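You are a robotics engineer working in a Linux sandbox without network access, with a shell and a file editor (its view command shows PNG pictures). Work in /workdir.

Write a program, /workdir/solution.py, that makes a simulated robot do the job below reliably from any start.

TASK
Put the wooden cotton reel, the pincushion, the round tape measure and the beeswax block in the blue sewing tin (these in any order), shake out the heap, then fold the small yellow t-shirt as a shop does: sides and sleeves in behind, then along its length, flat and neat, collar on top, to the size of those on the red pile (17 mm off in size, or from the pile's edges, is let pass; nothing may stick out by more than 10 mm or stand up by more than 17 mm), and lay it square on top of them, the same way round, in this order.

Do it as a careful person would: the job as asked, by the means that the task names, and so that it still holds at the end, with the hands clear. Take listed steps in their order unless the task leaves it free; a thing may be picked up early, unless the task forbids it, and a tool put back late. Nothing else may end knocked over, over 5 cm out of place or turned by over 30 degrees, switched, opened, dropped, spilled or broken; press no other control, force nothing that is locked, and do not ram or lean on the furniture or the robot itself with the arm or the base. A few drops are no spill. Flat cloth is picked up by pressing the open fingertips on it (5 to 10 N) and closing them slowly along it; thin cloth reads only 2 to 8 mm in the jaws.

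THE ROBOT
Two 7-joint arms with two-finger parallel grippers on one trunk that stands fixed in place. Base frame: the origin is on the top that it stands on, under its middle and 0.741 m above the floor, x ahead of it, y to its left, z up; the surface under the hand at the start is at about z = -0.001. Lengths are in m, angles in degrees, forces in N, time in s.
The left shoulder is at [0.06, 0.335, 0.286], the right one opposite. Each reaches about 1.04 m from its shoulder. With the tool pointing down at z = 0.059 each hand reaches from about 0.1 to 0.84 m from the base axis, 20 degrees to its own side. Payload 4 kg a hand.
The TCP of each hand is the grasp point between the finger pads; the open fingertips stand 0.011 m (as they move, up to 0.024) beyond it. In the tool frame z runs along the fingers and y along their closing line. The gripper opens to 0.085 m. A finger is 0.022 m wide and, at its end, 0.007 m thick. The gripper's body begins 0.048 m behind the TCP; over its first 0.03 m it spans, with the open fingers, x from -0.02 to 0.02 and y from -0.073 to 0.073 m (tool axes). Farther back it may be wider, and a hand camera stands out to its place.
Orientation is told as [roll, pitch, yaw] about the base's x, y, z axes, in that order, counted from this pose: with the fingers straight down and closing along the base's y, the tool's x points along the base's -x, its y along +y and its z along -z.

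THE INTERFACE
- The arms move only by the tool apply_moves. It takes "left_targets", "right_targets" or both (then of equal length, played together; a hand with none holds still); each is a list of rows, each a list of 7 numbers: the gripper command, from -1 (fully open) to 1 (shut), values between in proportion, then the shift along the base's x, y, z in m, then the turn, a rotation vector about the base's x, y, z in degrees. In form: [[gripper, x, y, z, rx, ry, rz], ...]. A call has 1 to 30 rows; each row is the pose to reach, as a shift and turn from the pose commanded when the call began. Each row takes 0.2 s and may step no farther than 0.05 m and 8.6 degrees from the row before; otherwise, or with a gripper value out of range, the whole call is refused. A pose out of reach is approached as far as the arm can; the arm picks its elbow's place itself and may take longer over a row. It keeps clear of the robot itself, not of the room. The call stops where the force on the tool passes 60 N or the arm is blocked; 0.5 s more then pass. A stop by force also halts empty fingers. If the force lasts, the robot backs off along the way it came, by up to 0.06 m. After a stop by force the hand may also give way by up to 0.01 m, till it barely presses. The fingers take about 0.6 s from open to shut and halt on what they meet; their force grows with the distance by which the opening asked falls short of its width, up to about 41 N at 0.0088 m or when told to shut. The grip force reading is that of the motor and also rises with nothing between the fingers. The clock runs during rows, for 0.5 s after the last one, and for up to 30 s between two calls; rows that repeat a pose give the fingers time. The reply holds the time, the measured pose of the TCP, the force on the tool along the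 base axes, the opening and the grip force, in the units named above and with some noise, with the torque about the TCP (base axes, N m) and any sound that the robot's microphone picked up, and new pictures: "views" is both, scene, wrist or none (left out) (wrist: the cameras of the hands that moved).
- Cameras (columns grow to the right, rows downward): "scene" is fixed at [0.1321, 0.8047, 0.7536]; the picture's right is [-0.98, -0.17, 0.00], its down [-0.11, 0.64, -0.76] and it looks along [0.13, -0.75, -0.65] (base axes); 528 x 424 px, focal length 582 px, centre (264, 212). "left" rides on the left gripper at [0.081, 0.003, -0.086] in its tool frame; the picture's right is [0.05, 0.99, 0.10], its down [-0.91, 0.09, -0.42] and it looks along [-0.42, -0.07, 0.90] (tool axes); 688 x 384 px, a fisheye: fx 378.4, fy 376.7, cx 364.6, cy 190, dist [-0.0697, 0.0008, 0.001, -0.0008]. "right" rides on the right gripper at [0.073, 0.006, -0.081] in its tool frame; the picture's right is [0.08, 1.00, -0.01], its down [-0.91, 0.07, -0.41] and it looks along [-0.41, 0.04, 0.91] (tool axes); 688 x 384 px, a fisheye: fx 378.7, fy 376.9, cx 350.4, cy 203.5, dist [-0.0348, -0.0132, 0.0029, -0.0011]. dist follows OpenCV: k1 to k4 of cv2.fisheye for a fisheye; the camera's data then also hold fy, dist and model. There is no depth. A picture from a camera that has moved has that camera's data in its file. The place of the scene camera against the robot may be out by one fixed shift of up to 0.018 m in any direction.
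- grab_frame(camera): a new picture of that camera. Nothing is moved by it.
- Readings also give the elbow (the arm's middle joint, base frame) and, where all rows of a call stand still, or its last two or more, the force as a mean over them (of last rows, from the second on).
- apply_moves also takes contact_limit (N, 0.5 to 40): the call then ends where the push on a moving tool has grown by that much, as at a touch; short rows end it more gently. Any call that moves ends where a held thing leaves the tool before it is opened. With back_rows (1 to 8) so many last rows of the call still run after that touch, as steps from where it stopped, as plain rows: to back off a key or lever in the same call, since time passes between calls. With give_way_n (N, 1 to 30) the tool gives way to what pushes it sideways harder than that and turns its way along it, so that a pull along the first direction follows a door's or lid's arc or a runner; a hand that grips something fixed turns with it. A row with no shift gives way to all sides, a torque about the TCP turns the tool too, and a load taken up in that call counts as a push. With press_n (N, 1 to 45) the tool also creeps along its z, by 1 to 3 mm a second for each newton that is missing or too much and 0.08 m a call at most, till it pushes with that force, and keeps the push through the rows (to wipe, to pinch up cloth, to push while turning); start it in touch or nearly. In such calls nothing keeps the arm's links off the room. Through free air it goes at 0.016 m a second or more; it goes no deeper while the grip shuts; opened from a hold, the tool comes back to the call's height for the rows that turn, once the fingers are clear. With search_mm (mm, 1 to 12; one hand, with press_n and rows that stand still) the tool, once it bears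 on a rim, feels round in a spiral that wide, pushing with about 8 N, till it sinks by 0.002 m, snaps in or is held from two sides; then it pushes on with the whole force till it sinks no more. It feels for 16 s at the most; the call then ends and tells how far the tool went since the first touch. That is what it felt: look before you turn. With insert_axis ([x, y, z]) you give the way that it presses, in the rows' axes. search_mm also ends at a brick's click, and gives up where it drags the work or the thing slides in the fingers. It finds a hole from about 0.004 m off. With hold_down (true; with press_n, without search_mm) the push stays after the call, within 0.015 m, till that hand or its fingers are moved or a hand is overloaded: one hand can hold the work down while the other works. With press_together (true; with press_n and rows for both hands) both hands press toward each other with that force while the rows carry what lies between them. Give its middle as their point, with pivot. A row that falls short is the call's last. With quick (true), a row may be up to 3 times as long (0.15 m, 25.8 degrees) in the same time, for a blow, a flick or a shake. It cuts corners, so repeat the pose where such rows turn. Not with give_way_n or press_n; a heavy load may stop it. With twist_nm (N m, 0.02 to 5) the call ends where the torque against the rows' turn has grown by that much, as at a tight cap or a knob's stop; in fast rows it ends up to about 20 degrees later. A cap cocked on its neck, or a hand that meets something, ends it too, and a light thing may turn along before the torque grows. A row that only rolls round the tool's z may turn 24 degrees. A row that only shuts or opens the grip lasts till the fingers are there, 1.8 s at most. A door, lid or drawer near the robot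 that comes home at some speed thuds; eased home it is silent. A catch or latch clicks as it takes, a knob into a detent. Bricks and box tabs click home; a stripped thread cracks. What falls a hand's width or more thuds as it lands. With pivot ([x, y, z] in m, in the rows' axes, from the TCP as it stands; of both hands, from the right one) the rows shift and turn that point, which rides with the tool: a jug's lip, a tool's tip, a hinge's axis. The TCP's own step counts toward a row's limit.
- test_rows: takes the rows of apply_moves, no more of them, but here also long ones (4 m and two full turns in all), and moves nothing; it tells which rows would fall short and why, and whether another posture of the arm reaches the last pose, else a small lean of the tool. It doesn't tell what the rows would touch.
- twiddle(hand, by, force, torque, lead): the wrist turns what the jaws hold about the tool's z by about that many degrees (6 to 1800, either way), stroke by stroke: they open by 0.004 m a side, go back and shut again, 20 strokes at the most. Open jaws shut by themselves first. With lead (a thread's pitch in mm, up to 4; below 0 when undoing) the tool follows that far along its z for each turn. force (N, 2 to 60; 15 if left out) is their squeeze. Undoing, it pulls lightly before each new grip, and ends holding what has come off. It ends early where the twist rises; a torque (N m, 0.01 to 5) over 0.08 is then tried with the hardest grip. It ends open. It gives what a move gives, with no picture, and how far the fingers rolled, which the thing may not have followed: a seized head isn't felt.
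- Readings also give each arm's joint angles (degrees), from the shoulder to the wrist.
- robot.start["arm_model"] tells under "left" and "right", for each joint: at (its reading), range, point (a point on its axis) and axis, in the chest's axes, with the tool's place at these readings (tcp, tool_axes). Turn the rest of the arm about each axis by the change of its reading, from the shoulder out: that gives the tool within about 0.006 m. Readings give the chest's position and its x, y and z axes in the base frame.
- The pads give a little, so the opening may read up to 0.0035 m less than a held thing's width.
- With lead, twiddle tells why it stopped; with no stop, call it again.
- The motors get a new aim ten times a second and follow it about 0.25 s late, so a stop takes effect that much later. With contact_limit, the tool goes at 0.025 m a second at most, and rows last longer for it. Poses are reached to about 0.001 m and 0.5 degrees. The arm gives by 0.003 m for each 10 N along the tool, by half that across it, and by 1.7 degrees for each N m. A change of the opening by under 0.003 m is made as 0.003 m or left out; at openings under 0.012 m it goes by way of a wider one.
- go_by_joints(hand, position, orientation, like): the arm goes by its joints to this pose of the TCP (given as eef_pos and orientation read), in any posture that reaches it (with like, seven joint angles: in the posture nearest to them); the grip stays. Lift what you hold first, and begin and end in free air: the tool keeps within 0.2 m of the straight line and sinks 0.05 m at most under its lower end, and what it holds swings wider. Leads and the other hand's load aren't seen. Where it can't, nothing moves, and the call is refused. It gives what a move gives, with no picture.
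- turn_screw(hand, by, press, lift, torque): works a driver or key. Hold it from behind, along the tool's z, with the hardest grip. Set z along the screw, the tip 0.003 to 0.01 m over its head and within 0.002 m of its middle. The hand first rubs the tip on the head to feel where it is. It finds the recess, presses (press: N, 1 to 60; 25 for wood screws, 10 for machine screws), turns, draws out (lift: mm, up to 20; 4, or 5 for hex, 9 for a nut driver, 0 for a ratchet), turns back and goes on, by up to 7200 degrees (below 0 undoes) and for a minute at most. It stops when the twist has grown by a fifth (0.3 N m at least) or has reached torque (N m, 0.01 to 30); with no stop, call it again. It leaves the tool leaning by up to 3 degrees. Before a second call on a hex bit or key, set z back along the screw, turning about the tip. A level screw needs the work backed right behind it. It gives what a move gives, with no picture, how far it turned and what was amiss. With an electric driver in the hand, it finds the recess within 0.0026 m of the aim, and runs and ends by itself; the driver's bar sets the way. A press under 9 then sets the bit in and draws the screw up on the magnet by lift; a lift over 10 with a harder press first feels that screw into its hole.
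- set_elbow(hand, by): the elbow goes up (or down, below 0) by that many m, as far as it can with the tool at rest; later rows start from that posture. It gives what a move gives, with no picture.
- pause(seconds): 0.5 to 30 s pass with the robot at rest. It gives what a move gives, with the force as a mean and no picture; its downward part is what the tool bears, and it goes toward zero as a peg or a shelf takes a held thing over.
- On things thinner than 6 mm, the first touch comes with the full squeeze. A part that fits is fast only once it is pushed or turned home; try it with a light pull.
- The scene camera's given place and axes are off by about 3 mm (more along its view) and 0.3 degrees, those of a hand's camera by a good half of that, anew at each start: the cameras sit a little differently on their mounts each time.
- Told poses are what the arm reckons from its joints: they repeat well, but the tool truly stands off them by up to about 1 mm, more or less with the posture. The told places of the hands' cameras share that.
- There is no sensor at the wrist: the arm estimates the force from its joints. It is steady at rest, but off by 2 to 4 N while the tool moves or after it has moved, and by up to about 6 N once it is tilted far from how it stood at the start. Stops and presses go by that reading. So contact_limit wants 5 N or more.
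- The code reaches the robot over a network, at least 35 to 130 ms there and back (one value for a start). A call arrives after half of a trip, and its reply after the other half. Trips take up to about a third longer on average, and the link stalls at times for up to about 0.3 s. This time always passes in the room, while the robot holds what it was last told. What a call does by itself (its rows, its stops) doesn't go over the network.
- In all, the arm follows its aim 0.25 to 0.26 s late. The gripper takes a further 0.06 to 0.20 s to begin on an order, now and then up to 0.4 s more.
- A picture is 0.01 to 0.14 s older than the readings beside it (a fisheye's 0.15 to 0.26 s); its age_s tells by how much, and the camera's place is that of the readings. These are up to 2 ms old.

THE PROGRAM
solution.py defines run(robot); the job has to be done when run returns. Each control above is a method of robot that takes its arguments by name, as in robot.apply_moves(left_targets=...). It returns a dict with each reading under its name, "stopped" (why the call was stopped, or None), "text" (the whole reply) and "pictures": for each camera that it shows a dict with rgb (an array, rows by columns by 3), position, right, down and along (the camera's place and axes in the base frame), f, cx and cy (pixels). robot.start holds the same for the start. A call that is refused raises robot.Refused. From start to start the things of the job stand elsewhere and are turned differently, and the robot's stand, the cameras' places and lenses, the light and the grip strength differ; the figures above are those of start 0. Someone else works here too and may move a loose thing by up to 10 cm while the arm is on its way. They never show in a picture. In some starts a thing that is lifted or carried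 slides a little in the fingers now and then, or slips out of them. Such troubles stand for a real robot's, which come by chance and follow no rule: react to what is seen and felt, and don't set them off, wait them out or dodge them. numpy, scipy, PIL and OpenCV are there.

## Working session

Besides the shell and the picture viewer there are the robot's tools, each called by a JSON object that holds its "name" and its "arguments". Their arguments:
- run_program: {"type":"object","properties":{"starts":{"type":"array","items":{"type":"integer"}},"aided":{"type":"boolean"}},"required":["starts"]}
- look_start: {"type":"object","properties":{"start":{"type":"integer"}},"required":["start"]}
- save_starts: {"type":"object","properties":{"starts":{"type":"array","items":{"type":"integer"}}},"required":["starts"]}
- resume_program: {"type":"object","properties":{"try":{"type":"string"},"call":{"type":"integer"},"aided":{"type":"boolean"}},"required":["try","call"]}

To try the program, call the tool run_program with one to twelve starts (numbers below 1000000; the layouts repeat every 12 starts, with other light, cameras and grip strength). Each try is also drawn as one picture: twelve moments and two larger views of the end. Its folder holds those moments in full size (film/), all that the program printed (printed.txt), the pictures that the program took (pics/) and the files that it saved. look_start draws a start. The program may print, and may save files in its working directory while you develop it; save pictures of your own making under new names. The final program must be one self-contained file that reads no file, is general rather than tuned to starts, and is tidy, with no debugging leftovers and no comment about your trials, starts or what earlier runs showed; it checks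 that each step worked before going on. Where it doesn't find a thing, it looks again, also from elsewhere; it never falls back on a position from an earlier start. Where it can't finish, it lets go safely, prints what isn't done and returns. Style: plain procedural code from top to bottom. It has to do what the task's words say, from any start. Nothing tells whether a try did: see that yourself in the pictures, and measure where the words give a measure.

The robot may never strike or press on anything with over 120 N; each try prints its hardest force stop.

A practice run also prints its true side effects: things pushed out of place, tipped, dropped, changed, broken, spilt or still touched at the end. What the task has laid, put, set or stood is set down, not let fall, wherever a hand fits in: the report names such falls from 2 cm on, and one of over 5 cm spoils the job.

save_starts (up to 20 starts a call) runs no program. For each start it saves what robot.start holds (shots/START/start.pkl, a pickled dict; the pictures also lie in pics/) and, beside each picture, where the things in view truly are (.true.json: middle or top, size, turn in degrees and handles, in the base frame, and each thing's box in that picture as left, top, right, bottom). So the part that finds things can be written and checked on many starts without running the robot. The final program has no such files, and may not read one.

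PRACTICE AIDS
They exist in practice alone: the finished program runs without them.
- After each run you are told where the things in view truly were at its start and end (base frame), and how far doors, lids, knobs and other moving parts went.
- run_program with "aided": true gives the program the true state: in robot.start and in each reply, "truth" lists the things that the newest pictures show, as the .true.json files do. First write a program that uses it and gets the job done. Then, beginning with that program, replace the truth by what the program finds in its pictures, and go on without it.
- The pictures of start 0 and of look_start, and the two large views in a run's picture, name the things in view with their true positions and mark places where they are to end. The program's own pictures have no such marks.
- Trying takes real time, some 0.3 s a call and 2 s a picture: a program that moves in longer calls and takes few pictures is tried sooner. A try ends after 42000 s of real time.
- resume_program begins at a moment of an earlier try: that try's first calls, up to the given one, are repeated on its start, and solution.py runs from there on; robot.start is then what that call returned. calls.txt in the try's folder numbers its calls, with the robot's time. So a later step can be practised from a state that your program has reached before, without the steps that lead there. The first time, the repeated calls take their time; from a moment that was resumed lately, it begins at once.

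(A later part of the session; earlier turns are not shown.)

```bash
cd /workdir && cat dev/e_cloth.py
```

```text
# ---------------------------------------------------------------- handling cloth

SIDE = {'left': 1, 'right': -1}
WIDTH, LENGTH = 0.17, 0.21          # between the creases of the sides, and from the shoulders to the last crease
DIAGONAL = 0.455                    # from a held sleeve to the held far corner of the hem

# The shirt's outline on the folding place: laid down by a sleeve and the far corner of the hem, and lying open.
ACROSS = np.array([(-124, 262), (-146, 184), (-110, 160), (-130, -236), (-112, -252), (-54, -184), (76, -100), (96, -142),
                   (172, -130), (180, -26), (154, 102), (86, 190), (-20, 240)]) / 1000
OPEN = np.array([(-200, -160), (45, -162), (35, -200), (110, -245), (175, -175), (222, -55), (222, 55), (175, 175),
                 (110, 245), (35, 200), (45, 162), (-200, 160)]) / 1000
STRIP = np.clip(OPEN, [-1, -WIDTH / 2], [1, WIDTH / 2])


def cloth_map(pictures, frame, height):
    """Where the pictures show yellow cloth round a frame, and where they show the table at all."""
    yellow, known = from_above(pictures, yellowness, frame, REACH, height)
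    yellow *= free_room(out_of(frame, grid(REACH, CELL)), but='pile') > 0
    return cv2.morphologyEx((yellow > 0.22).astype(np.uint8), cv2.MORPH_OPEN, disc(3)), known


def see_cloth(frame, points, height=0.004, heights=(0.42, 0.52, 0.6), rounds=3, steep=1):
    """The outline of the yellow cloth in a frame, from pictures of these points and of where it goes on beyond them."""
    pictures = []
    for _ in range(rounds):
        pictures += view(points, heights, enough=0.95, steep=steep)
        st['pictures'], (st['cloth'], known) = pictures, cloth_map(pictures, frame, height)
        outline = outline_of(st['cloth'])
        if outline is None or area(outline) < 0.002:
            outline, points = None, patch(frame, (-0.3, -0.3), (0.3, 0.3))
            continue
        unseen = ~known & (cv2.dilate(filled(outline).astype(np.uint8), disc(3)) > 0)
        if unseen.sum() < 25:
            break
        points = out_of(frame, grid(REACH, CELL)[~known & (cv2.dilate(unseen.astype(np.uint8), disc(15)) > 0)][::20], height)
    if outline is None:
        raise Failed('the yellow shirt is not to be seen')
    return outline


def print_shows(outline):
    """Whether the newest map shows the shirt's print, which is on its front."""
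    inner = cv2.erode(filled(outline).astype(np.uint8), disc(15))
    return (inner > st['cloth']).sum() * CELL ** 2 > 0.0006


def walk(outline, index, distance):
    """The place on an outline that lies this far on from one of its points, and the way out there."""
    smooth = ndimage.gaussian_filter1d(np.roll(outline, -index, 0), 3, axis=0, mode='wrap')
    run = np.cumsum(length(np.diff(smooth, axis=0, prepend=smooth[:1])))
    k = np.abs(run - distance % run[-1]).argmin()
    along = unit(smooth[(k + 10) % len(smooth)] - smooth[k - 10])
    return smooth[k], np.array([along[1], -along[0]])


def footing(place, out, cloth, inner=0.0, outer=0.04):
    """The nearest place on the cloth from which the fingers, so far in and out of it, stand on one level."""
    shifts = lattice((-0.036, -0.036), (0.036, 0.036), 19)
    under = placed(np.insert(place[:2] + shifts, 2, out, axis=1), lattice((-inner - 0.011, -0.015), (outer + 0.011, 0.015)))
    steps = sum(np.ptp(np.sign(beside(st[name], size, under)), axis=1) for name, size in (('board', BOARD), ('pile', PILE)))
    depths = np.array([cv2.pointPolygonTest(cloth[:, :2].astype(np.float32), point, True) for point in place[:2] + shifts])
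    return place + np.r_[shifts[(length(shifts) + 0.1 * steps + (depths < np.clip(depths[len(depths) // 2], 0.011, 0.016))).argmin()], 0]


def plan_pinch(spots, then={}, gap=0.04, sweep=1.0):
    """A plan to pinch up cloth at spots (place, bearing of the outer finger) and go on by the waypoints `then`.

    With a sweep of 1 the inner finger stays at the place while the outer one comes to it.
    """
    paths, shifts = {}, {}
    for hand, (place, out) in spots.items():
        shifts[hand], axes = sweep * gap / 2 * heading(out), tool(out + 90)
        middle = place + shifts[hand]
        middle[2] += level(patch(np.r_[middle[:2], out], (-gap / 2 - 0.008, -0.012), (gap / 2 + 0.008, 0.012)))
        paths[hand] = [(middle + up * UP, axes, slack) for up, slack in ((0.13, 46), (0.05, -35), (0, -35))] + then.get(hand, [])
    return dict(plan_either_way(paths, gap), shifts=shifts)


def pinch(best):
    """Pinch as planned, a little farther in where the jaws stay empty, and give the waypoints that are to follow."""
    begin(best)
    empty, middle = best['path'], np.mean([path[2][0] for path in best['path'].values()], 0)
    for deeper in (0, 0.4, 0.8):
        inward = {hand: deeper * (0.025 * unit(middle - path[2][0]) - best['shifts'][hand]) for hand, path in empty.items()}
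        move({hand: [(path[1][0] + inward[hand], path[1][1], best['gap'])] for hand, path in empty.items()})
        move({hand: [(path[2][0] + inward[hand] + 0.008 * UP, path[2][1])] for hand, path in empty.items()}, contact_limit=12)
        parts = np.r_[np.zeros(5), np.linspace(0, 1, 7)]
        rows = {hand + '_targets': [[grip_value(best['gap'] * (1 - part)), *(-part * best['shifts'][hand]), 0, 0, 0] for part in parts]
                for hand in empty}
        command('apply_moves', **rows, press_n=8)
        st['gap'].update(dict.fromkeys(empty, 0.0))
        empty = {hand: path for hand, path in empty.items() if jaw(hand) < 0.0008}
        expect(all(jaw(hand) < 0.017 for hand in best['path']), 'the fingers hold more than cloth')
        if not empty:
            return {hand: path[3:] for hand, path in best['path'].items()}
        move({hand: [(pose(hand)[0] + 0.012 * UP,), (None, None, 0.025)] for hand in empty})
    raise Failed('the fingers find no cloth')


def kept(moved):
    if not moved:
        raise Failed('the cloth left a hand')


def release():
    """Lower whatever the hands hold, from high up toward the folding place, open them and go clear."""
    hands = [hand for hand in HANDS if holds(hand)]
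    heights = {hand: pose(hand)[0][2] - st['table_z'] - level(pose(hand)[0]) for hand in hands}
    if max(heights.values(), default=0) > 0.05:
        lows = {hand: pose(hand)[0] + 0.5 * (heights[hand] > 0.2) * (at(st['place']) - pose(hand)[0]) for hand in hands}
        with contextlib.suppress(Failed):
            carry({hand: [(at(low, level(low) + 0.05), upright(hand), 86)] for hand, low in lows.items()})
    if hands:
        with contextlib.suppress(Failed):
            move({hand: [(None, None, 0.035)] for hand in hands})
            carry({hand: [(pose(hand)[0] + 0.12 * UP, upright(hand), 46)] for hand in hands})


def abreast(frame, width, stations, axes):
    """Waypoints for both hands side by side over a frame: (forward, height, lean allowed) each."""
    return {hand: [(out_of(frame, (x, SIDE[hand] * width / 2), height), axes[hand], slack) for x, height, slack in stations]
            for hand in HANDS}


def shake():
    swing = 0.035 * heading(st['place'][2])
    paths = {hand: [(pose(hand)[0] + f * swing, upright(hand), 60) for f in (1, 1, -1, -1, 1, 1, 0)] for hand in HANDS}
    kept(carry(paths, pace=0.1, rest=3, quick=True))


def plan_tip(hand, frame, outline, tip, deep, closings, then=((0.0, 0.37, 60), (0.17, 0.29, 60), (-0.11, 0.04, 46))):
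    """A plan to pinch the cloth a little way in from a tip of its outline, with the closing line turned from it by one of some angles."""
    inward = unit(outline[length(outline - tip) < 0.05].mean(0) - tip)
    place, cloth, gap = out_of(frame, tip + deep * inward), out_of(frame, outline), 0.02 + deep
    return cheapest((plan_pinch({hand: (footing(place, closing, cloth, gap / 2, gap / 2), closing)},
                                abreast(st['across'], DIAGONAL, then, dict.fromkeys(HANDS, tool(closing + 90))), gap, sweep=0)
                     for closing in frame[2] + bearing(inward) + np.array(closings)), BARRED)


def far_corner(frame, outline, way):
    """The corner of an outline that lies farthest toward a bearing."""
    along, across = into(np.r_[outline.mean(0), way - frame[2]], outline).T
    return outline[(along + 0.35 * np.abs(across)).argmax()]


def take_tip(frame, outline, tip):
    """Take a tip of the cloth with the left hand; where that is out of its reach, the right hand draws it nearer first."""
    deep, closings = 0.035 if level(out_of(frame, outline)) == PILE[2] else 0.018, (0, 45, -45, 90)
    best = plan_tip('left', frame, outline, tip, deep, closings)
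    if best['cost'] >= BARRED:
        pinch(plan_tip('right', frame, outline, tip, deep, closings, then=()))
        frame, (start, _), axes = shifted(st['place'], 0.15, 0.2), pose('right'), upright('right')
        carry({'right': [(start + 0.08 * UP, axes, 60), (at(frame, 0.06), axes, 60)]})
        release()
        outline = see_cloth(frame, patch(frame, (-0.12, -0.12), (0.12, 0.12)), 0.01, rounds=1)
        best = plan_tip('left', frame, outline, far_corner(frame, outline, bearing(at(frame) - start)), 0.018, closings)
    pinch(best)


def take_tail():
    """Let the shirt hang from the left hand, lay its lowest part on the table and take its tip with the right hand."""
    place, axes = st['place'], upright('left')
    path = [(pose('left')[0] + 0.1 * UP, axes, 46), (out_of(place, (-0.07, -0.1), 0.57), axes, 86),
            (out_of(place, (-0.08, -0.12), 0.52), axes, 86), (out_of(place, (0.06, 0.24), 0.24), axes, 60)]
    make_way('right', arm_balls('left', plan({'left': path}, True)['q']['left']).reshape(-1, 4))
    kept(carry({'left': path[:2]}, rest=2))
    kept(carry({'left': path[2:]}))
    frame = shifted(np.r_[path[3][0][:2], bearing(path[2][0] - path[3][0])], 0.3)
    see_cloth(frame, patch(frame, (-0.06, -0.13), (0.14, 0.13)), heights=(0.33, 0.42), rounds=1)
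    cells, pieces = grid(REACH, CELL), st['cloth'] * filled(outline_of(cv2.dilate(st['cloth'], disc(20))))
    tip = cells.reshape(-1, 2)[(pieces * (length(cells - [-0.3, 0]) - 0.35 * cells[..., 1])).argmax()]
    outline = outline_of(pieces * (length(cells - tip) < 0.09))
    pinch(plan_tip('right', frame, outline, tip, 0.03, (90, 55, 125, 20)))


def lay_across():
    """Stretch the shirt between the hands, shake it out, lay it down and give its outline."""
    axes = {hand: upright(hand) for hand in HANDS}
    raised = abreast(st['across'], DIAGONAL, [(0.0, 0.37, 60)], axes)
    kept(carry({hand: [(pose(hand)[0] + 0.06 * UP, axes[hand], 46)] + raised[hand] for hand in HANDS}))
    shake()
    carry(abreast(st['across'], DIAGONAL - 0.01, [(0.17, 0.31, 60), (0.17, 0.27, 60), (-0.11, 0.02, 35)], axes))
    release()
    return see_cloth(st['across'], patch(st['across'], (-0.1, -0.2), (0.2, 0.2)), 0.008, rounds=2)


def plan_shoulders(outline):
    """A plan to take the shoulders of a shirt that lies across, let it hang and lay it open."""
    place, spots = st['across'], {}
    cuff = (into(best_fit(outline, ACROSS, 24), outline) @ [0.8, -0.6]).argmax()
    for hand in HANDS:
        point, out = walk(outline, cuff, 0.3 + SIDE[hand] * 0.182)
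        ways = [(footing(out_of(place, point - 0.028 * out), way, out_of(place, outline)), way)
                for way in place[2] + bearing(out) + np.array([0, 25, -25, 45, -45])]
        spots[hand] = cheapest((dict(plan_pinch({hand: way}), way=way) for way in ways), 15)['way']
    stations = [(0.03, 0.15, 60), (-0.1, 0.42, 60), *[(-0.23, 0.41, 60)] * 3, (-0.22, 0.36, 60), (-0.12, 0.3, 60), (0.15, 0.06, 46), (0.165, 0.008, 35)]
    return plan_pinch(spots, abreast(shifted(st['place'], 0, 0.01), 0.318, stations, dict.fromkeys(HANDS, tool(place[2] + 90))))


def edge(outline, xs, side):
    """How far an outline reaches to one side at these places along it."""
    level = np.abs(outline[:, 0] - np.asarray(xs)[..., None]) < 1.5 * CELL
    return side * np.where(level, side * outline[:, 1], -1).max(-1)


def lined_up(frame, outline):
    """A frame along the shirt's middle with its origin half a shirt from the hem, and the outline in it."""
    for _ in range(3):
        hem = np.median(edge(outline[:, ::-1], np.linspace(-0.06, 0.06, 7), -1))
        xs = hem + np.linspace(0.06, 0.18, 7)
        slope, offset = np.polyfit(xs, (edge(outline, xs, 1) + edge(outline, xs, -1)) / 2, 1)
        shift = np.array([hem + 0.2, offset + slope * (hem + 0.2), np.degrees(np.arctan(slope))])
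        frame, outline = shifted(frame, *shift), into(shift, outline)
    return frame, outline


def arc(start, reach, skew, out, end, lean, aside):
    """Waypoints that turn held cloth over a line `reach` inward of it, leave it `end` above the surface and go clear."""
    line, path = start - reach * heading(out), []
    end += level(patch(np.r_[line[:2], out], (-reach - 0.03, -0.02), (-reach + 0.03, 0.02)))
    for angle in range(30, 181, 30):
        part = angle / 180
        across, up, _ = [reach - 0.004 * part, reach, 0] * heading(angle)
        path.append((line + across * heading(out) + (0.003 + 0.85 * up + end * part) * UP + min(1, 2 * part) * aside,
                     tool(out + 90 + skew, lean * max(0, 1.5 * part - 0.5), out), 46))
    away = path[-1][0] - 0.03 * heading(out)
    return path + [(away + up * UP, *path[-1][1:]) for up in (0.02, 0.1)]


def plan_fold(cloth, grips, out, end, gap, lean, stretch=0.0):
    """A plan to pinch cloth at two grips (place, distance from the fold, skew of the jaws) and fold it over."""
    places = [footing(place, out + skew, cloth, outer=gap) for place, _, skew in grips]
    grips = [(place, reach + (place - wanted) @ heading(out), skew) for place, (wanted, reach, skew) in zip(places, grips)]
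    middle = (grips[0][0] + grips[1][0]) / 2
    order = sorted((HANDS, HANDS[::-1]), key=lambda hands: sum(length(grip[0] - shoulder(hand)) ** 2 for hand, grip in zip(hands, grips)))
    return cheapest((plan_pinch({hand: (place, out + skew) for hand, (place, _, skew) in zip(hands, grips)},
                                {hand: arc(*grip, out, end, lean, stretch * unit(grip[0] - middle)) for hand, grip in zip(hands, grips)}, gap)
                     for hands in order), 20)


def plan_side(frame, outline, side, line):
    """A plan to fold a side in by its hem and its sleeve."""
    sleeve = np.arange(0.03, 0.14, 0.004)
    cuff = sleeve[(ndimage.uniform_filter1d(side * edge(outline, sleeve, side), 7) + 0.15 * sleeve).argmax()]
    hem = np.median(edge(outline[:, ::-1], side * np.linspace(0.1, 0.13, 5), -1))

    def grip(x, deep, more, skew=0):
        y = edge(outline, max(x, hem + 0.035), side) - side * deep
        return out_of(frame, (x, y)), side * (y - line) + more, side * skew

    return cheapest((plan_fold(out_of(frame, outline), [grip(hem + 0.04 - skew / 4000, 0.024, 0.003, skew), grip(cuff, deep, 0.005)], frame[2] + 90 * side, 0.012, 0.04, 30)
                     for skew, deep in ((0, 0.024), (35, 0.024), (0, 0.045), (55, 0.024), (80, 0.024), (35, 0.06))), 60)


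def plan_length(frame, outline):
    """A plan to fold the collar end over the hem end by the shoulders."""
    xs = np.r_[-0.17:-0.08:0.02, 0.08:0.17:0.02]
    slope, offset = np.polyfit(xs, (edge(outline, xs, 1) + edge(outline, xs, -1)) / 2, 1)
    shift = np.array([0, offset, np.degrees(np.arctan(slope))])
    frame, outline, ys = shifted(frame, *shift), into(shift, outline), np.array([-0.068, 0.068])
    xs, line = edge(outline[:, ::-1], ys, 1), outline[:, 0].max() - LENGTH
    return cheapest((plan_fold(out_of(frame, outline), [(out_of(frame, (x, y), 0.003), x - line, skew) for x, y, skew in zip(xs - deep, ys, skews)],
                               frame[2], 0.015, gap, 10, 0.007)
                     for skews in ((0, 0), (0, 35), (-35, 0)) for deep, gap in ((0.04, 0.05), (0.035, 0.036))), 60)


def lead_cloth(best):
    """Pinch cloth, lead it as planned and take the last two steps with open fingers."""
    then = pinch(best)
    kept(follow({hand: path[:-2] for hand, path in then.items()}, 0.03))
    move({hand: [(None, None, 0.025)] for hand in then})
    follow({hand: path[-2:] for hand, path in then.items()}, 0.02)


def stroke(frame, start, end, height, gap=0.025, closings=(90, 0, 45, 135), rise=0.0):
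    """Set the open fingertips down at a spot in a frame and lead them to another, if a hand gets there."""
    stations = [(start, 0.12, 46), (start, 0.05, -35), (start, 0, -35), *[(end, rise, -35)] * 3, (end, 0.05, -35), (end, 0.12, 46)]
    paths = [[(out_of(frame, spot, height + up), tool(frame[2] + closing + 90), slack) for spot, up, slack in stations] for closing in closings]
    best = cheapest((plan_either_way({hand: path}, gap) for path in paths for hand in HANDS), 30)
    if best['cost'] < BARRED:
        begin(best)
        move({hand: [(*waypoint, gap) for waypoint in path[1:]] for hand, path in best['path'].items()}, 0.025)


def packet_of(frame, outline):
    """The frame of a folded shirt (x toward the collar, as about in the given frame) and the outline in it."""
    for _ in range(3):
        middle = (outline.min(0) + outline.max(0)) / 2
        xs, ys = middle[0] + np.linspace(-0.085, 0.05, 12), middle[1] + np.linspace(-0.07, 0.07, 12)
        left, right, fold = edge(outline, xs, 1), edge(outline, xs, -1), edge(outline[:, ::-1], ys, -1)
        slope = (np.polyfit(xs, left, 1)[0] + np.polyfit(xs, right, 1)[0] - np.polyfit(ys, fold, 1)[0]) / 3
        shift = np.array([(np.median(fold) + outline[:, 0].max()) / 2, np.median(left + right) / 2, np.degrees(np.arctan(slope))])
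        frame, outline = shifted(frame, *shift), into(shift, outline)
    return frame, outline
```

```bash
cd /workdir && cat dev/f_pile.py
```

```text
# ---------------------------------------------------------------- onto the pile

GRIP_DEPTH = 0.02                   # how far in from its edge the folded shirt is pinched
SHORT = 0.03                        # how far short of its place it is laid first, so that the pile's corners show
AXLE = 0.044                        # how far behind its middle it turns when it is trailed
BODY = (0.2, 0.176)                 # a folded shirt without its collar
CORNERS, RIM = footprint(PILE, 1), footprint(PILE, 5)
DRAG_RADIUS = 0.058                 # how far from its middle the pile's drag on the table acts

# Where the pile can be pushed, and the way into it there.
SPOTS = np.array([(x, side * PILE[1] / 2, -90 * side) for side in (-1, 1) for x in (-0.075, 0, 0.075)]
                 + [(end * PILE[0] / 2, y, 90 + 90 * end) for end in (-1, 1) for y in (-0.06, 0, 0.06)])


def see_pile():
    """Find the frame of the pile's top shirt, with x toward its collar and away from its print."""
    pictures = view(patch(st['pile'], (-0.14, -0.12), (0.14, 0.12), PILE[2]), (0.4, 0.48), steep=4)
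    frame, score = find(pictures, 'pile', st['pile'], 0.12)
    expect(score > SURE, 'the red pile is not to be seen')
    red, cells = from_above(pictures, redness, frame, 0.14, 0.034)[0], grid(0.14, CELL)
    inner = (np.abs(cells) < 0.07).all(2)
    red = red > 0.45 * np.median(red[inner])
    if cells[inner & ~red][:, 0].sum() > 0:
        frame, red = shifted(frame, 0, 0, 180), red[::-1, ::-1]
    exact = packet_of(frame, outline_of(red))[0]
    st['pile'][:] = exact if length(exact[:2] - frame[:2]) < 0.015 and abs(exact[2] - frame[2]) < 4 else frame


def off_body(frame, points):
    return beside(shifted(frame, -0.009), BODY, points)


def follow_pile(ways=(1, 1, 1)):
    """Correct x, y and yaw of the pile's top shirt by what the newest pictures show of it beside the yellow one."""
    red, known = from_above(st['pictures'], redness, st['pile'], 0.2, 0.036)
    cells = grid(0.2, CELL)
    yellow = outline_of(cv2.dilate((from_above(st['pictures'], yellowness, st['pile'], 0.2, 0.036)[0] > 0.22).astype(np.uint8), disc(1)))
    expect(yellow is not None, 'the yellow shirt is not on the pile')
    votes = np.where(red > 0.7, 1, -1) * (known & ~filled(cv2.convexHull(yellow.astype(np.float32))[:, 0], 0.2) & (cells[..., 0] < 0.06))
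    shifts = np.array([np.insert(grid(0.05, CELL), 2, yaw, axis=2) for yaw in range(-12, 13)])
    bodies = [off_body(np.array([0, 0, yaw]), grid(0.15, CELL)) < 0 for yaw in shifts[:, 0, 0, 2]]
    scores = [cv2.matchTemplate(votes.astype(np.float32), body.astype(np.float32), cv2.TM_CCORR) for body in bodies]
    st['pile'][:] = shifted(st['pile'], *shifts.reshape(-1, 3)[(scores - length(shifts * [1500, 1500, 3])).argmax()] * ways)


def see_packet(near):
    height, st['loose'] = level(near) + 0.012, near[2]
    outline = see_cloth(near, patch(near, (-0.14, -0.12), (0.14, 0.12), height), height, (0.42, 0.5), steep=5)
    expect(print_shows(outline), 'the front of the shirt is not on top')
    rough = best_fit(outline, CORNERS, 36)
    packet, outline = packet_of(shifted(near, *rough), into(rough, outline))
    expect(overlap(outline, CORNERS) > 0.75, 'the folded shirt is out of shape')
    return packet, outline


def fold_edge(outline):
    return np.median(edge(outline[:, ::-1], np.linspace(-0.06, 0.06, 7), -1))


def routes(packet, goal):
    """The frames along many routes on which the shirt, drawn by its fold, follows like a trailer to the goal.

    Each is made of a straight, a bend, a straight, a bend and a straight; a radius above zero bends to the left.
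    """
    radii = np.outer((1, -1), (0.07, 0.095, 0.125, 0.17, 0.25)).ravel()
    lead, first, second, last = np.transpose([*itertools.product(np.arange(0, 0.25, 0.04), radii, radii, (0, 0.03, 0.08, 0.15, 0.22, 0.3))])
    yaw = packet[2] + 180
    between = out_of(goal, np.c_[AXLE + last, -second]) - out_of(packet, np.c_[AXLE - lead, -first])
    slant = np.arcsin(np.clip((second - first) / length(between), -1, 1))
    across = bearing(between) - np.degrees(slant)
    bends = [np.abs(radius) * np.radians(np.sign(radius) * angle % 360) for radius, angle in ((first, across - yaw), (second, goal[2] + 180 - across))]
    legs = [(lead, np.inf), (bends[0], first), (length(between) * np.cos(slant), np.inf), (bends[1], second), (last, np.inf)]
    left, place = np.linspace(0, sum(long for long, _ in legs), 40), out_of(packet, (AXLE, 0))
    for long, radius in legs:
        part = np.clip(left, 0, long)
        angle = np.degrees(part / radius)
        left, place, yaw = left - long, place + (part * np.sinc(angle / 360))[..., None] * heading(yaw + angle / 2), yaw + angle
    return np.dstack([(place + AXLE * heading(yaw))[..., :2], yaw - 180])[:, np.abs(slant) < 1.5]


def best_route(packet, pile):
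    """The frames along a short, smooth route with room round it that brings the folded shirt onto a pile."""
    frames = routes(packet, shifted(pile, SHORT))
    swept = placed(frames[1:], RIM)
    steps, turns = length(np.diff(frames[..., :2], axis=0)), np.radians(np.diff(frames[..., 2], axis=0))
    near = np.clip(1 - beside(pile, PILE, swept).min(2) / 0.06, 0.0, 2.5)
    room = free_room(swept, but='pile').min(2)
    crowded = lack(room, 0.025, 0.002) + lack(room, 0.005, 0.0005)
    costs = (steps * (10 + 20 * near + crowded) + turns ** 2 / steps * (0.1 + 8 * near + (turns / steps / 12) ** 4)).sum(0)
    return {'cost': costs.min(), 'frames': frames[:, costs.argmin()], 'pile': pile}


def best_landing(packet):
    """The best route onto the pile, which may be turned toward it where room is short."""
    def turned(yaw):
        pile = shifted(st['home'], 0, np.clip(yaw / 500, -0.022, 0.022), yaw)
        room = free_room(out_of(pile, RIM), but='pile').min()
        return dearer(best_route(packet, pile), (yaw != 0) * (20 + abs(yaw) / 4 + lack(room, 0.005, 0.001)))

    return cheapest(map(turned, (0, -22, 22, -31, 31, -40, 40)), 55)


def pushed(x, y, way, far):
    """How a folded shirt shifts and turns in its own frame when a spot of it is moved this far."""
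    along, across, _ = heading(way).T
    spin = (x * across - y * along) / (DRAG_RADIUS ** 2 + x * x + y * y)
    angle = np.degrees(spin * far)
    drift = (along + spin * y) * heading(angle / 2).T + (across - spin * x) * heading(angle / 2 + 90).T
    return np.c_[(far * np.sinc(angle / 360) * drift[:2]).T, angle]


def plan_push(x, y, way, far):
    """A plan to push the pile with the side of the fingers, whose tips reach down to its lowest shirt."""
    first, middle, last = (shifted(shifted(st['pile'], *shift), x, y, way) for shift in pushed(x, y, np.full(3, way), np.linspace(0, far, 3)))
    stations = ((first, 0.02, 0.14, 25), (first, 0.02, 0.07, 8), (first, 0.02, 0, 0), (middle, 0, 0, 0), (last, 0, 0, 0),
                (last, 0.02, 0.003, 0), (last, 0.02, 0.14, 25))

    def planned(lean, hand):
        path = [(out_of(frame, (-back - FINGER / 2, 0), 0.006 + abs(lean) / 5000 + up),
                 turn(lean * heading(frame[2])) @ tool(frame[2], 11, frame[2]), slack) for frame, back, up, slack in stations]
        return dearer(plan_either_way({hand: path}, 0.01), abs(lean) / 5)

    return cheapest(itertools.starmap(planned, itertools.product((0, 18, -18, 32, -32, 44, -44), HANDS)), 20)


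def push(spot):
    """Push the pile (x, y, way, how far) and note where that should leave it."""
    best = plan_push(*spot)
    begin(best)
    (hand, path), = best['path'].items()
    if move({hand: [(*path[0], 0.01), path[1]]}) and move({hand: [path[2]]}, contact_limit=6):
        move({hand: path[3:]}, 0.015)
        st['pile'][:] = shifted(st['pile'], *pushed(*np.transpose([spot]))[0])
    else:
        move({hand: path[1::-1]})


def next_push(goal, failed):
    """The first of the two pushes that bring the pile nearest to a frame, at another spot than the failed ones."""
    reach = [plan_push(*spot, 0.04)['cost'] + BARRED * sum(all(spot[:2] == other[:2]) for other in failed) for spot in SPOTS]
    which, slant, far = np.transpose([*itertools.product(range(len(SPOTS)), (0, -20, 20), np.r_[0, 0.012:0.11:0.006])])
    pushes = np.c_[SPOTS[which.astype(int)] + np.outer(slant, (0, 0, 1)), far]
    shifts, costs = pushed(*pushes.T), (far > 0) * (3 + np.take(reach, which.astype(int)) / 10 + 20 * far + np.abs(slant) / 20)
    misses = (length(placed(shifts, shifts[:, :2]) - into(st['pile'], goal)) / 0.005) ** 2
    misses += ((shifts[:, 2:] + shifts[:, 2] - wrap(goal[2] - st['pile'][2])) / 2) ** 2
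    room = free_room(out_of(st['pile'], placed(shifts, RIM)), but='pile').min(1)
    cramped = lack(room, min(0.015, room[0], free_room(out_of(goal, RIM), but='pile').min()), 0.002)
    for _ in range(8):
        best = pushes[((misses + costs).min(1) + costs + cramped + BARRED * (far == 0)).argmin()]
        if plan_push(*best)['cost'] < BARRED:
            return best
        costs += BARRED * (far > 0) * (pushes[:, :3] == best[:3]).all(1)
    raise Failed('the pile is out of reach')


def pile_miss(goal):
    return length(st['pile'][:2] - goal[:2]) + abs(wrap(st['pile'][2] - goal[2])) / 400


def push_pile(goal, see, first=None):
    """Push the pile as near to a frame as it gets, after a first push if one is given; `see` finds it anew."""
    box, failed = st['boxes'].pop('pile'), []
    for attempt in range(7):
        if first is None and pile_miss(goal) < 0.017 + 0.002 * attempt:
            break
        with contextlib.suppress(Failed):
            failed.append(first or next_push(goal, failed))
            push(failed[-1])
            failed.clear()
            see()
        first = None
    st['boxes']['pile'] = box


def plan_transfer(packet, outline):
    """A plan to drag the folded shirt low along the best route, lifting its fold only over the pile's edge."""
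    packet = shifted(packet, fold_edge(outline) + PILE[0] / 2)
    frames, grip = best_route(packet, st['pile'])['frames'], np.array([(GRIP_DEPTH - PILE[0] / 2, 0)])
    places = placed(frames, grip)[:, 0]
    run = np.cumsum(length(np.diff(places, axis=0, prepend=places[:1])))
    fold = beside(st['pile'], PILE, placed(frames, grip + np.outer((-0.08, 0, 0.08), (0, 1))))
    first, rim = (run[off > -0.005].max(initial=0) for off in (fold.min(1), fold[:, 1]))
    nodes = np.linspace(0, run[-1], 2 + int(run[-1] / 0.04))
    heights = np.interp(nodes, [first - 0.12, first - 0.035, min(rim + 0.015, run[-1] - 0.05), run[-1]], [0.035, 0.1, 0.1, PILE[2] + 0.02])
    frames = np.column_stack([np.interp(nodes, run, column) for column in frames.T])
    places, outs = placed(frames, grip)[:, 0], frames[:, 2] + 180
    path = [(at(place, height), tool(angle + 90), 58) for place, height, angle in zip(places, heights, outs)]
    end, axes, _ = path.pop()
    path += [(end + far * heading(outs[-1]), axes, 35) for far in (0, 0.06)]
    return cheapest(plan_pinch({hand: (at(places[0], 0.004), outs[0])}, {hand: path[1:]}, 2 * GRIP_DEPTH) for hand in HANDS)


def draw(best, spot, looks=0):
    """Draw the shirt as planned and let go at a spot (x, y, way out) of the top red one; with looks, follow that as it slips."""
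    (hand, path), = pinch(best).items()
    kept(follow({hand: path[:-1]}, 0.025))
    axes = upright(hand)

    def over_spot(far, height):
        return out_of(shifted(st['pile'], *spot), (far, 0), PILE[2] + height), axes, 46

    for _ in range(looks):
        st['pictures'] = [look(hand)]
        follow_pile((1, 0, 0))
        if length((over_spot(0, 0)[0] - pose(hand)[0])[:2]) < 0.006:
            break
        kept(carry({hand: [over_spot(0, 0.02)]}, pace=0.015))
    carry({hand: [over_spot(0, 0.012)]})
    move({hand: [(None, None, 0.025)]})
    carry({hand: [over_spot(0.035, 0.024), over_spot(0.035, 0.12)]}, pace=0.02)


def tug(packet, outline):
    """Draw the shirt square on the pile, by the spot of its fold or sides that moves and turns it most nearly so."""
    spots = [(edge(outline[:, ::-1], y, -1) + GRIP_DEPTH, y, 180) for y in np.linspace(-0.05, 0.05, 11)]
    spots += [(x, edge(outline, x, side) - side * GRIP_DEPTH, 90 * side) for side in (-1, 1) for x in np.linspace(-0.06, 0.04, 11)]
    x, y, out, slant, far = np.transpose([(*spot, slant, far) for spot in spots for slant in range(-50, 51, 5) for far in np.arange(0.004, 0.1, 0.002)])
    shifts = pushed(x, y, out + slant, far)
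    costs = (length(shifts[:, :2] - into(packet, st['pile'])) / 0.003) ** 2 + ((shifts[:, 2] - wrap(st['pile'][2] - packet[2])) / 1.7) ** 2
    i = (costs + (slant / 35) ** 2 + np.where(out == 180, (y / 0.04) ** 2, 4)).argmin()
    start, stretch = shifted(packet, x[i], y[i], out[i]), 0.004 + 0.25 * min(far[i], 0.04)
    end = shifted(shifted(shifted(packet, *shifts[i]), x[i], y[i], out[i]), stretch)
    path = [(out_of(end, (beyond, 0), PILE[2] + 0.02), tool(end[2] + 90), 35) for beyond in (0, 0.035)]
    best = cheapest(plan_pinch({hand: (at(start, 0.004), start[2])}, {hand: path}, 2 * GRIP_DEPTH) for hand in HANDS)
    P['tug'] = (x[i], y[i], out[i], slant[i], far[i])
    draw(best, (*into(st['pile'], end), end[2] - st['pile'][2]))


def see_stack():
    """Look at the shirt on the pile and at the red one under it; give the shirt's frame and outline."""
    packet, outline = see_packet(st['pile'])
    follow_pile()
    return packet, outline


def bulge(outline):
    """The point that sticks out farthest at a folded shirt's fold or sides, and the shift that would bring it in line."""
    right, left = (np.median(edge(outline, np.linspace(-0.085, 0.085, 18), side)) for side in (-1, 1))
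    shifts = np.clip(outline, (fold_edge(outline), right), (1, left)) - outline
    worst = length(shifts) > length(shifts).max() - CELL
    worst &= length(outline - outline[length(shifts).argmax()]) < 0.04
    return outline[worst].mean(0), shifts[length(shifts).argmax()]


def smooth_out():
    """Pat the shirt on the pile flat and stroke in what sticks out; give its frame and outline."""
    packet, _ = see_packet(st['pile'])
    for spot in itertools.product(np.linspace(-0.076, 0.076, 5), (-0.056, 0, 0.056)):
        stroke(packet, spot, spot, PILE[2] + 0.005)
    packet, outline = see_packet(st['pile'])
    for spring in (0.008, 0.012, 0.016):
        point, shift = bulge(outline)
        if length(shift) > 0.007:
            start, end, pleat = point + np.outer((0.022, 0.022 + length(shift) + spring, 0.077), unit(shift))
            stroke(packet, start, end, PILE[2] + 0.006, closings=bearing(shift) + np.array([0, 45, -45, 90]))
            stroke(packet, pleat, pleat, PILE[2] + 0.005)
            packet, outline = see_packet(st['pile'])
    expect(length(bulge(outline)[1]) < 0.0105, 'a part of the shirt sticks out')
    return packet, outline


def off_edges(packet, outline):
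    """How far the shirt's edges lie from those of the pile, at the most."""
    points = into(st['pile'], out_of(packet, outline))
    return np.abs([points.max(0), -points.min(0)] - CORNERS[0]).max()


def check_stack(packet, outline, allowed):
    expect(np.abs(np.ptp(outline, axis=0) - PILE[:2]).max() < allowed, 'the shirt is not of the size of the red ones')
    expect(off_edges(packet, outline) < allowed + 0.001, 'the shirt does not lie square on the pile')


def lay_on_pile(packet):
    """Turn the pile toward the folded shirt if need be, draw the shirt onto it, square them and push the pile back."""
    see_pile()
    landing = best_landing(packet)['pile']
    st['boxes']['shirt'] = (packet, PILE)
    push_pile(landing, see_pile)
    del st['boxes']['shirt']
    landing = st['pile'].copy()
    draw(plan_transfer(*see_packet(packet)), (GRIP_DEPTH + SHORT - PILE[0] / 2, 0, 180), looks=4)
    slipped = -into(landing, st['pile'])[0]
    if slipped > 0.012:
        see_stack()
        push_pile(landing, see_stack, (-PILE[0] / 2, 0, 0, slipped + 0.004))
    packet, outline = see_stack()
    for good in (0, 0.0105, 0.012, 0.013):
        if off_edges(packet, outline) > good and pile_miss(packet) > good:
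            tug(packet, outline)
            packet, outline = see_packet(st['pile'])
    check_stack(packet, outline, 0.02)
    under = (*into(packet, st['pile']), st['pile'][2] - packet[2])
    push_pile(st['home'], lambda: np.copyto(st['pile'], shifted(see_packet(st['pile'])[0], *under)))
    check_stack(*smooth_out(), P['final'])
```

```bash
cd /workdir && cat dev/b_vision.py && cat dev/d_things.py
```

```text
# ---------------------------------------------------------------- pictures

CELL, REACH = 0.002, 0.4            # a pixel of a map of the table, and how far a map reaches from its middle


def project(picture, points):
    """Where points of the base frame lie in a hand camera's picture."""
    offset = np.asarray(points) - picture['position']
    x, y, z = offset @ picture['right'], offset @ picture['down'], offset @ picture['along']
    radius = np.hypot(x, y) + 1e-9
    angle = np.minimum(np.arctan2(radius, z), 1.35)
    scale = angle * np.polyval([*picture['dist'][::-1], 1], angle * angle) / radius
    return np.stack([picture['cx'] + picture['f'] * x * scale, picture['cy'] + picture['fy'] * y * scale], -1)


def rays(picture, pixels):
    """The directions in which a hand camera sees these pixels."""
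    flat = (np.asarray(pixels, float) - [picture['cx'], picture['cy']]) / [picture['f'], picture['fy']]
    angle = length(flat)
    for _ in range(8):
        angle = length(flat) / np.polyval([*picture['dist'][::-1], 1], angle * angle)
    across = unit(flat) @ np.array([picture['right'], picture['down']])
    return across * np.sin(angle)[..., None] + np.cos(angle)[..., None] * picture['along']


def on_level(picture, pixels, height):
    """Where these pixels lie if they are at this height above the table."""
    directions = rays(picture, pixels)
    return picture['position'] + directions * (st['table_z'] + height - picture['position'][2]) / np.minimum(directions[..., 2:], -0.01)


def robot_in(picture, hand):
    """The pixels that the robot's own parts hide."""
    hidden = np.zeros(picture['rgb'].shape[:2], np.uint8)
    tip, axes = pose(hand)
    half = jaw(hand) / 2
    for side in (-1, 1):
        finger = [(x, side * y, z) for x in (-0.014, 0.014) for y, z in
                  ((half - 0.002, 0.002), (half + 0.01, 0.002), (half - 0.002, -0.055), (half + 0.024, -0.05))]
        knuckle = [(x, side * y, z) for x in (-0.022, 0.022) for y, z in
                   ((half - 0.002, -0.04), (half + 0.022, -0.04), (0, -0.1), (half + 0.035, -0.1))]
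        for part in (finger, knuckle):
            cv2.fillConvexPoly(hidden, cv2.convexHull(project(picture, tip + part @ axes.T).astype(np.int32)), 1)
    links = [arm_balls(hand, joints(hand))[:12], arm_balls(OTHER[hand], joints(OTHER[hand]))]
    balls = np.vstack([MAST, *links, *((link[1:] + link[:-1]) / 2 for link in links)])
    sight = unit(balls[:, :3] - picture['position'])
    across = unit(np.cross(sight, [0.3, 0.5, 0.8]))
    rings = heading(np.arange(0, 360, 30))[:, :2] @ np.stack([across, np.cross(sight, across)], 1)
    for ring in project(picture, balls[:, None, :3] + rings * (balls[:, None, 3:] + 0.008))[sight @ picture['along'] > 0.2]:
        cv2.fillConvexPoly(hidden, ring.astype(np.int32), 1)
    return hidden > 0


def look(hand):
    """A new picture from a hand's camera."""
    picture = dict(st['robot'].grab_frame(camera=hand)['pictures'][hand])
    picture['hidden'] = robot_in(picture, hand)
    return picture


def colours(picture):
    return np.moveaxis(cv2.GaussianBlur(picture['rgb'].astype(np.float32), (0, 0), 0.8) + 1, -1, 0)


def yellowness(picture):
    red, green, blue = colours(picture)
    return (np.minimum(red, green) - blue) / (np.maximum(red, green) + 40)


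def redness(picture):
    red, green, _ = colours(picture)
    return 4 * (red - green) / (red + green)


def greenness(picture):
    red, green, blue = colours(picture)
    return 2.5 * (green - (red + blue) / 2 - np.maximum(np.maximum(red, blue) - green, 0)) / green


def blueness(picture):
    red, green, blue = colours(picture)
    return 3 * (blue - np.maximum(red, green)) / blue


def whiteness(picture):
    return colours(picture).min(0) / 100 - 0.8


def creaminess(picture):
    red, green, blue = colours(picture)
    return np.minimum(red, green) / 100 - 0.7 - np.maximum(blue - green, 0) / 50


def not_table(picture):
    return 3 * np.maximum.reduce([redness(picture), blueness(picture), 3 * yellowness(picture) - 0.4]) - 0.3


def grid(reach, cell):
    steps = cell * np.arange(-round(reach / cell), round(reach / cell) + 1)
    return np.stack(np.meshgrid(steps, steps, indexing='ij'), -1)


def sample(picture, values, points):
    """The values that a picture has at a grid of points, and how well it shows each of them."""
    pixels = project(picture, points).astype(np.float32)
    clear = cv2.distanceTransform(np.pad(~picture['hidden'][1:-1, 1:-1], 1).astype(np.uint8), cv2.DIST_L2, 3)
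    steep = np.clip(unit(picture['position'] - points)[..., 2], 0, 1)
    weight = cv2.remap(np.clip((clear - 1) / 10, 0, 1), pixels, None, cv2.INTER_LINEAR) * steep ** 6
    return cv2.remap(values.astype(np.float32), pixels, None, cv2.INTER_LINEAR), weight


def from_above(pictures, measure, frame, reach, height):
    """A map round a frame of what `measure` finds in the pictures, and where the map is known."""
    points = out_of(frame, grid(reach, CELL), height)
    values, weights = np.moveaxis([sample(picture, measure(picture), points) for picture in pictures], 1, 0)
    return (values * weights).sum(0) / (weights.sum(0) + 1e-9), weights.sum(0) > 1e-4


def read_cameras(start):
    """Each hand camera's data in its tool's frame, counted from the fingertips."""
    st['camera'] = {}
    for hand in HANDS:
        picture, (tip, axes) = start['pictures'][hand], pose(hand)
        st['camera'][hand] = dict(picture, position=(picture['position'] - tip) @ axes,
                                  **{key: picture[key] @ axes for key in ('right', 'down', 'along')})


def in_sight(hand, q, points):
    """For each posture, which points the camera would see above the fingers and past the other arm and the mast."""
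    camera, (tip, axes, _, _) = st['camera'][hand], kinematics(hand, q)
    pixels = project(camera, (points - tip[:, None]) @ axes)
    lowest = project(camera, [0.014, 0, 0])[1] - 6
    framed = (pixels > 8).all(-1) & (pixels < [camera['rgb'].shape[1] - 8, lowest]).all(-1)
    eye = (tip + axes @ camera['position'])[:, None]
    balls = np.vstack([MAST, arm_balls(OTHER[hand], joints(OTHER[hand])), arm_balls(hand, joints(hand))[:5]])
    to_balls, sight = balls[:, :3] - eye, points - eye
    along = np.clip(unit(sight) @ np.swapaxes(to_balls, 1, 2), 0, length(sight)[..., None])
    return framed & ((to_balls ** 2).sum(-1)[:, None] - along ** 2 > (balls[:, 3] + 0.012) ** 2).all(-1), sight


def view(points, heights=(0.42, 0.52, 0.6), most=2, enough=0.98, steep=1):
    """Pictures by the empty hands that together show these points; with more `steep`, from straighter above."""
    pictures, wanted = [], np.ones(len(points), bool)
    while len(pictures) < most and wanted.mean() > 1 - enough:
        middle, choices = points[wanted].mean(0), []
        aside = np.vstack([np.zeros(3), *(far * heading(np.arange(0, 360, 45)) for far in (0.1, 0.22))])
        eyes = np.array([at(middle + shift, height) for shift in aside for height in heights for _ in range(12)])
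        for hand in (hand for hand in HANDS if not holds(hand)):
            camera, other = st['camera'][hand], arm_balls(OTHER[hand], joints(OTHER[hand]))
            axes = np.tile([tool(facing) for facing in st['table'][2] + np.arange(0, 360, 30)], (len(eyes) // 12, 1, 1))
            swing = np.cross(axes @ rays(camera, [camera['cx'], 0.68 * camera['cy']]), unit(middle - eyes))
            axes = turn(unit(swing) * np.degrees(np.arcsin(length(swing)))[:, None]) @ axes
            q, there = postures(hand, eyes - axes @ camera['position'], axes, 0)
            cost = strain(hand, q, there, other) + np.abs(q - joints(hand)).max(1) / 60
            q, cost = np.vstack([joints(hand), q[cost < BARRED]]), np.r_[-1, cost[cost < BARRED]]
            seen, sight = in_sight(hand, q, points)
            cost += 40 * (1 - seen * np.abs(unit(sight)[..., 2]) ** steep)[:, wanted].mean(1) + 10 * length(sight).mean(1)
            for i in np.argsort(cost)[:24]:
                direct = is_free(hand, joint_line(joints(hand), q[i]), other, (0, 0)).all()
                choices.append((cost[i] - 6 * direct, hand, q[i], seen[i]))
        for _, hand, q, seen in sorted(choices, key=lambda choice: choice[0]):
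            if pictures and not (seen & wanted).any():
                return pictures
            if go_to_posture(hand, q):
                break
        pictures.append(look(hand))
        wanted &= ~in_sight(hand, joints(hand)[None], points)[0][0]
    return pictures


def disc(radius):
    return cv2.getStructuringElement(cv2.MORPH_ELLIPSE, (2 * radius + 1, 2 * radius + 1))


def outline_of(mask):
    """The outline of a map's largest blob, anticlockwise from above, in the map's frame; None if there is none."""
    contours, _ = cv2.findContours(mask.astype(np.uint8), cv2.RETR_EXTERNAL, cv2.CHAIN_APPROX_NONE)
    if not contours:
        return None
    return (max(contours, key=cv2.contourArea)[:, 0, ::-1] - (len(mask) - 1) / 2) * CELL


def area(outline):
    return cv2.contourArea(outline.astype(np.float32))


def filled(outline, reach=REACH):
    mask = np.zeros((int(2 * reach / CELL + 1.5),) * 2, np.uint8)
    return cv2.fillPoly(mask, [np.round((np.asarray(outline)[:, ::-1] + reach) / CELL).astype(np.int32)], 1) > 0


def overlap(first, second):
    """The share that two outlines have in common."""
    first, second = filled(first), filled(second)
    return (first & second).sum() / max((first | second).sum(), 1)


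def best_fit(outline, shape, most):
    """The frame, turned by no more than `most`, in which an outline is most like a shape."""
    middle, own = (grid(REACH, CELL)[filled(points)].mean(0) for points in (outline, shape))
    return max((shifted(np.r_[middle, yaw], *-own) for yaw in range(-most, most + 1, 3)), key=lambda frame: _overlap(into(frame, outline), shape))


def likeness(outline, shape):
    return overlap(into(best_fit(outline, shape, 24), outline), shape)


# ---------------------------------------------------------------- the tin and the small things

SLOTS = {'pincushion': (-0.031, 0.031), 'tape measure': (-0.03, -0.031), 'reel': (0.037, 0.033), 'beeswax': (0.037, -0.03)}


def in_tin(frame):
    return beside(st['tin'], TIN, frame) < -0.01


def locate(pictures, name, near, reach, but=()):
    """The frame of a thing that stands on the table, on the board or in the tin; None if it is not seen."""
    frame, score = find(pictures, name, near, reach, level(near), but)
    frame, score = find(pictures, name, frame, 0.012, level(frame) + (TIN_FLOOR if name != 'tin' and in_tin(frame) else 0), but)
    return frame if score > SURE else None


def place_tin(pictures, near, reach):
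    """Note where the pictures show the tin; False if they don't."""
    frame = locate(pictures, 'tin', near, reach)
    if frame is not None:
        st['tin'] = np.r_[frame[:2], st['tin'][2] + wrap(frame[2] - st['tin'][2], 180)]
    return frame is not None


def see_tin(near):
    """Look at the tin, searching more widely if need be, and give the pictures."""
    for reach, heights in ((0.14, (0.36, 0.42)), (0.3, (0.45, 0.55)), (0.6, (0.55, 0.62))):
        pictures = view(patch(near, (-reach, -0.8 * reach), (reach, 0.8 * reach), 0.02), heights, enough=0.9)
        if place_tin(pictures, near, reach + 0.06):
            return pictures
    raise Failed('the tin is not to be seen')


def see_things():
    """Find the board, the tin and the four small things anew."""
    pictures, st['things'] = see_tin(st['board']), {}
    frame, score = find(pictures, 'board', st['board'], 0.11)
    if score > SURE:
        st['board'] = frame
    for reach in (0.24, 0.3, 0.5):
        for name in (name for name in reversed(SIZES) if name not in st['things']):
            frame = locate(pictures, name, st['board'], reach, [(frame, SIZES[other]) for other, frame in st['things'].items()])
            if frame is not None:
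                st['things'][name] = frame
        if len(st['things']) == len(SIZES):
            return
        pictures = view(patch(st['board'], (-reach, -reach), (reach, reach), 0.02), (0.45, 0.55), most=3)
    raise Failed('not to be seen: ' + ', '.join(name for name in SIZES if name not in st['things']))


def finger_room(name, closing, gap):
    """How near the open fingers come to the tin and to the other things."""
    fingers = out_of(np.r_[st['things'][name][:2], closing], [(x * (gap / 2 + 0.006), y) for x in (-1, 1) for y in (-0.007, 0.007)])
    gaps = [beside(st['tin'], TIN, fingers) - 0.003]
    gaps += [length(fingers[:, :2] - frame[:2]) - SIZES[other][0] / 2 for other, frame in st['things'].items() if other != name]
    return np.min(gaps) - 0.007


def plan_lift(start, end, closings, lift, lean=0):
    """A plan to go down to one place and over to another, with the closing line's bearing at each."""
    first, second = (tool(closing + 90, lean, closing + 90) for closing in closings)
    top = max(start[2], end[2]) + lift
    path = [(start + 0.145 * UP, first, 16), (start + 0.06 * UP, first, 8), (start, first, 0), (np.r_[start[:2], top], first, 0),
            (np.r_[end[:2], top], second, 0), (end, second, 0)]
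    return dearer(cheapest(plan_either_way({hand: path}, st['gap'][hand]) for hand in HANDS), abs(lean))


def take_over(best, gap, least):
    """Grip, carry and set down as planned, unless the jaws hold less than `least`."""
    begin(best)
    (hand, path), = best['path'].items()
    if move({hand: [(*path[1], gap)]}) and move({hand: [path[2]]}, contact_limit=10):
        move({hand: [(None, None, 0.0)]})
        if jaw(hand) > least and move({hand: path[3:-1]}, pace=0.02) and jaw(hand) > least:
            move({hand: path[-1:]}, contact_limit=8)
    move({hand: [(None, None, gap)]})
    carry({hand: [(pose(hand)[0] + up * UP, pose(hand)[1], slack) for up, slack in ((0.06, 8), (0.14, 25))]})


def choose_grip(name, misses):
    """The closing line's bearing and the opening that leave the fingers most room; another one after each miss."""
    yaw, (long, wide, _) = st['things'][name][2], SIZES[name]
    grips = [(yaw + 90, wide + 0.014), (yaw, long + 0.012)]
    if long == wide:
        grips = [(st['tin'][2] + angle, wide + 0.014) for angle in sorted(range(-75, 91, 15), key=abs)]
    return sorted(grips, key=lambda grip: -min(finger_room(name, *grip), 0.008))[misses % len(grips)]


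def plan_into_tin(name, closing):
    frame, high = st['things'][name], SIZES[name][2]
    slots = out_of(st['tin'], np.array([(1, 1), (1, -1), (-1, 1), (-1, -1)]) * SLOTS[name], level(st['tin']) + TIN_FLOOR)
    slot = max(slots, key=lambda slot: min([0.055] + [length(slot[:2] - other[:2]) for other in st['things'].values() if in_tin(other)]))
    above = (0.002 if high < 0.03 else 0.006) * UP
    return plan_lift(at(frame, level(frame)) + above, slot + above, (closing, closing + wrap(st['tin'][2] - closing, 180)), 0.048)


def put_in_tin(name, closing, gap):
    """Go above a thing, see whether it is still there, and carry it to a free quarter of the tin."""
    best = plan_into_tin(name, closing)
    begin(best)
    frame = locate([look(*best['path'])], name, st['things'][name], 0.012)
    if frame is not None:
        st['things'][name] = frame
        take_over(plan_into_tin(name, closing), gap, 0.01)


def fill_tin():
    tried = []
    for _ in range(16):
        see_things()
        outside = [name for name in SIZES if not in_tin(st['things'][name])]
        if not outside:
            return
        name = min(outside, key=tried.count)
        put_in_tin(name, *choose_grip(name, tried.count(name)))
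        tried.append(name)
    raise Failed('not in the tin: ' + ', '.join(outside))


def plan_tin(start, goal):
    """A plan to carry the tin by one of its short walls."""
    walls = [[out_of(frame, (end * (TIN[0] / 2 + 0.001), 0), level(frame) + 0.011) for frame in (start, goal)] for end in (1, -1)]
    return cheapest((cheapest(plan_lift(*wall, (start[2], goal[2]), 0.018, lean) for wall in walls) for lean in (0, 18, -18)), 30)


def move_tin(goal):
    st['boxes'].pop('tin', None)
    for _ in range(5):
        best = plan_tin(st['tin'], goal)
        begin(best)
        if place_tin([look(*best['path'])], st['tin'], 0.015):
            take_over(plan_tin(st['tin'], goal), 0.024, -1)
            see_tin(min(st['tin'], goal, key=lambda frame: length(into(frame, pose(*best['path'])[0]))))
        else:
            see_tin(st['tin'])
        if length(st['tin'][:2] - goal[:2]) < 0.015 and abs(st['tin'][2] - goal[2]) < 10:
            st['boxes']['tin'] = (st['tin'], (*TIN[:2], level(st['tin']) + TIN_FULL))
            return
    raise Failed('the tin does not get to its place')
```

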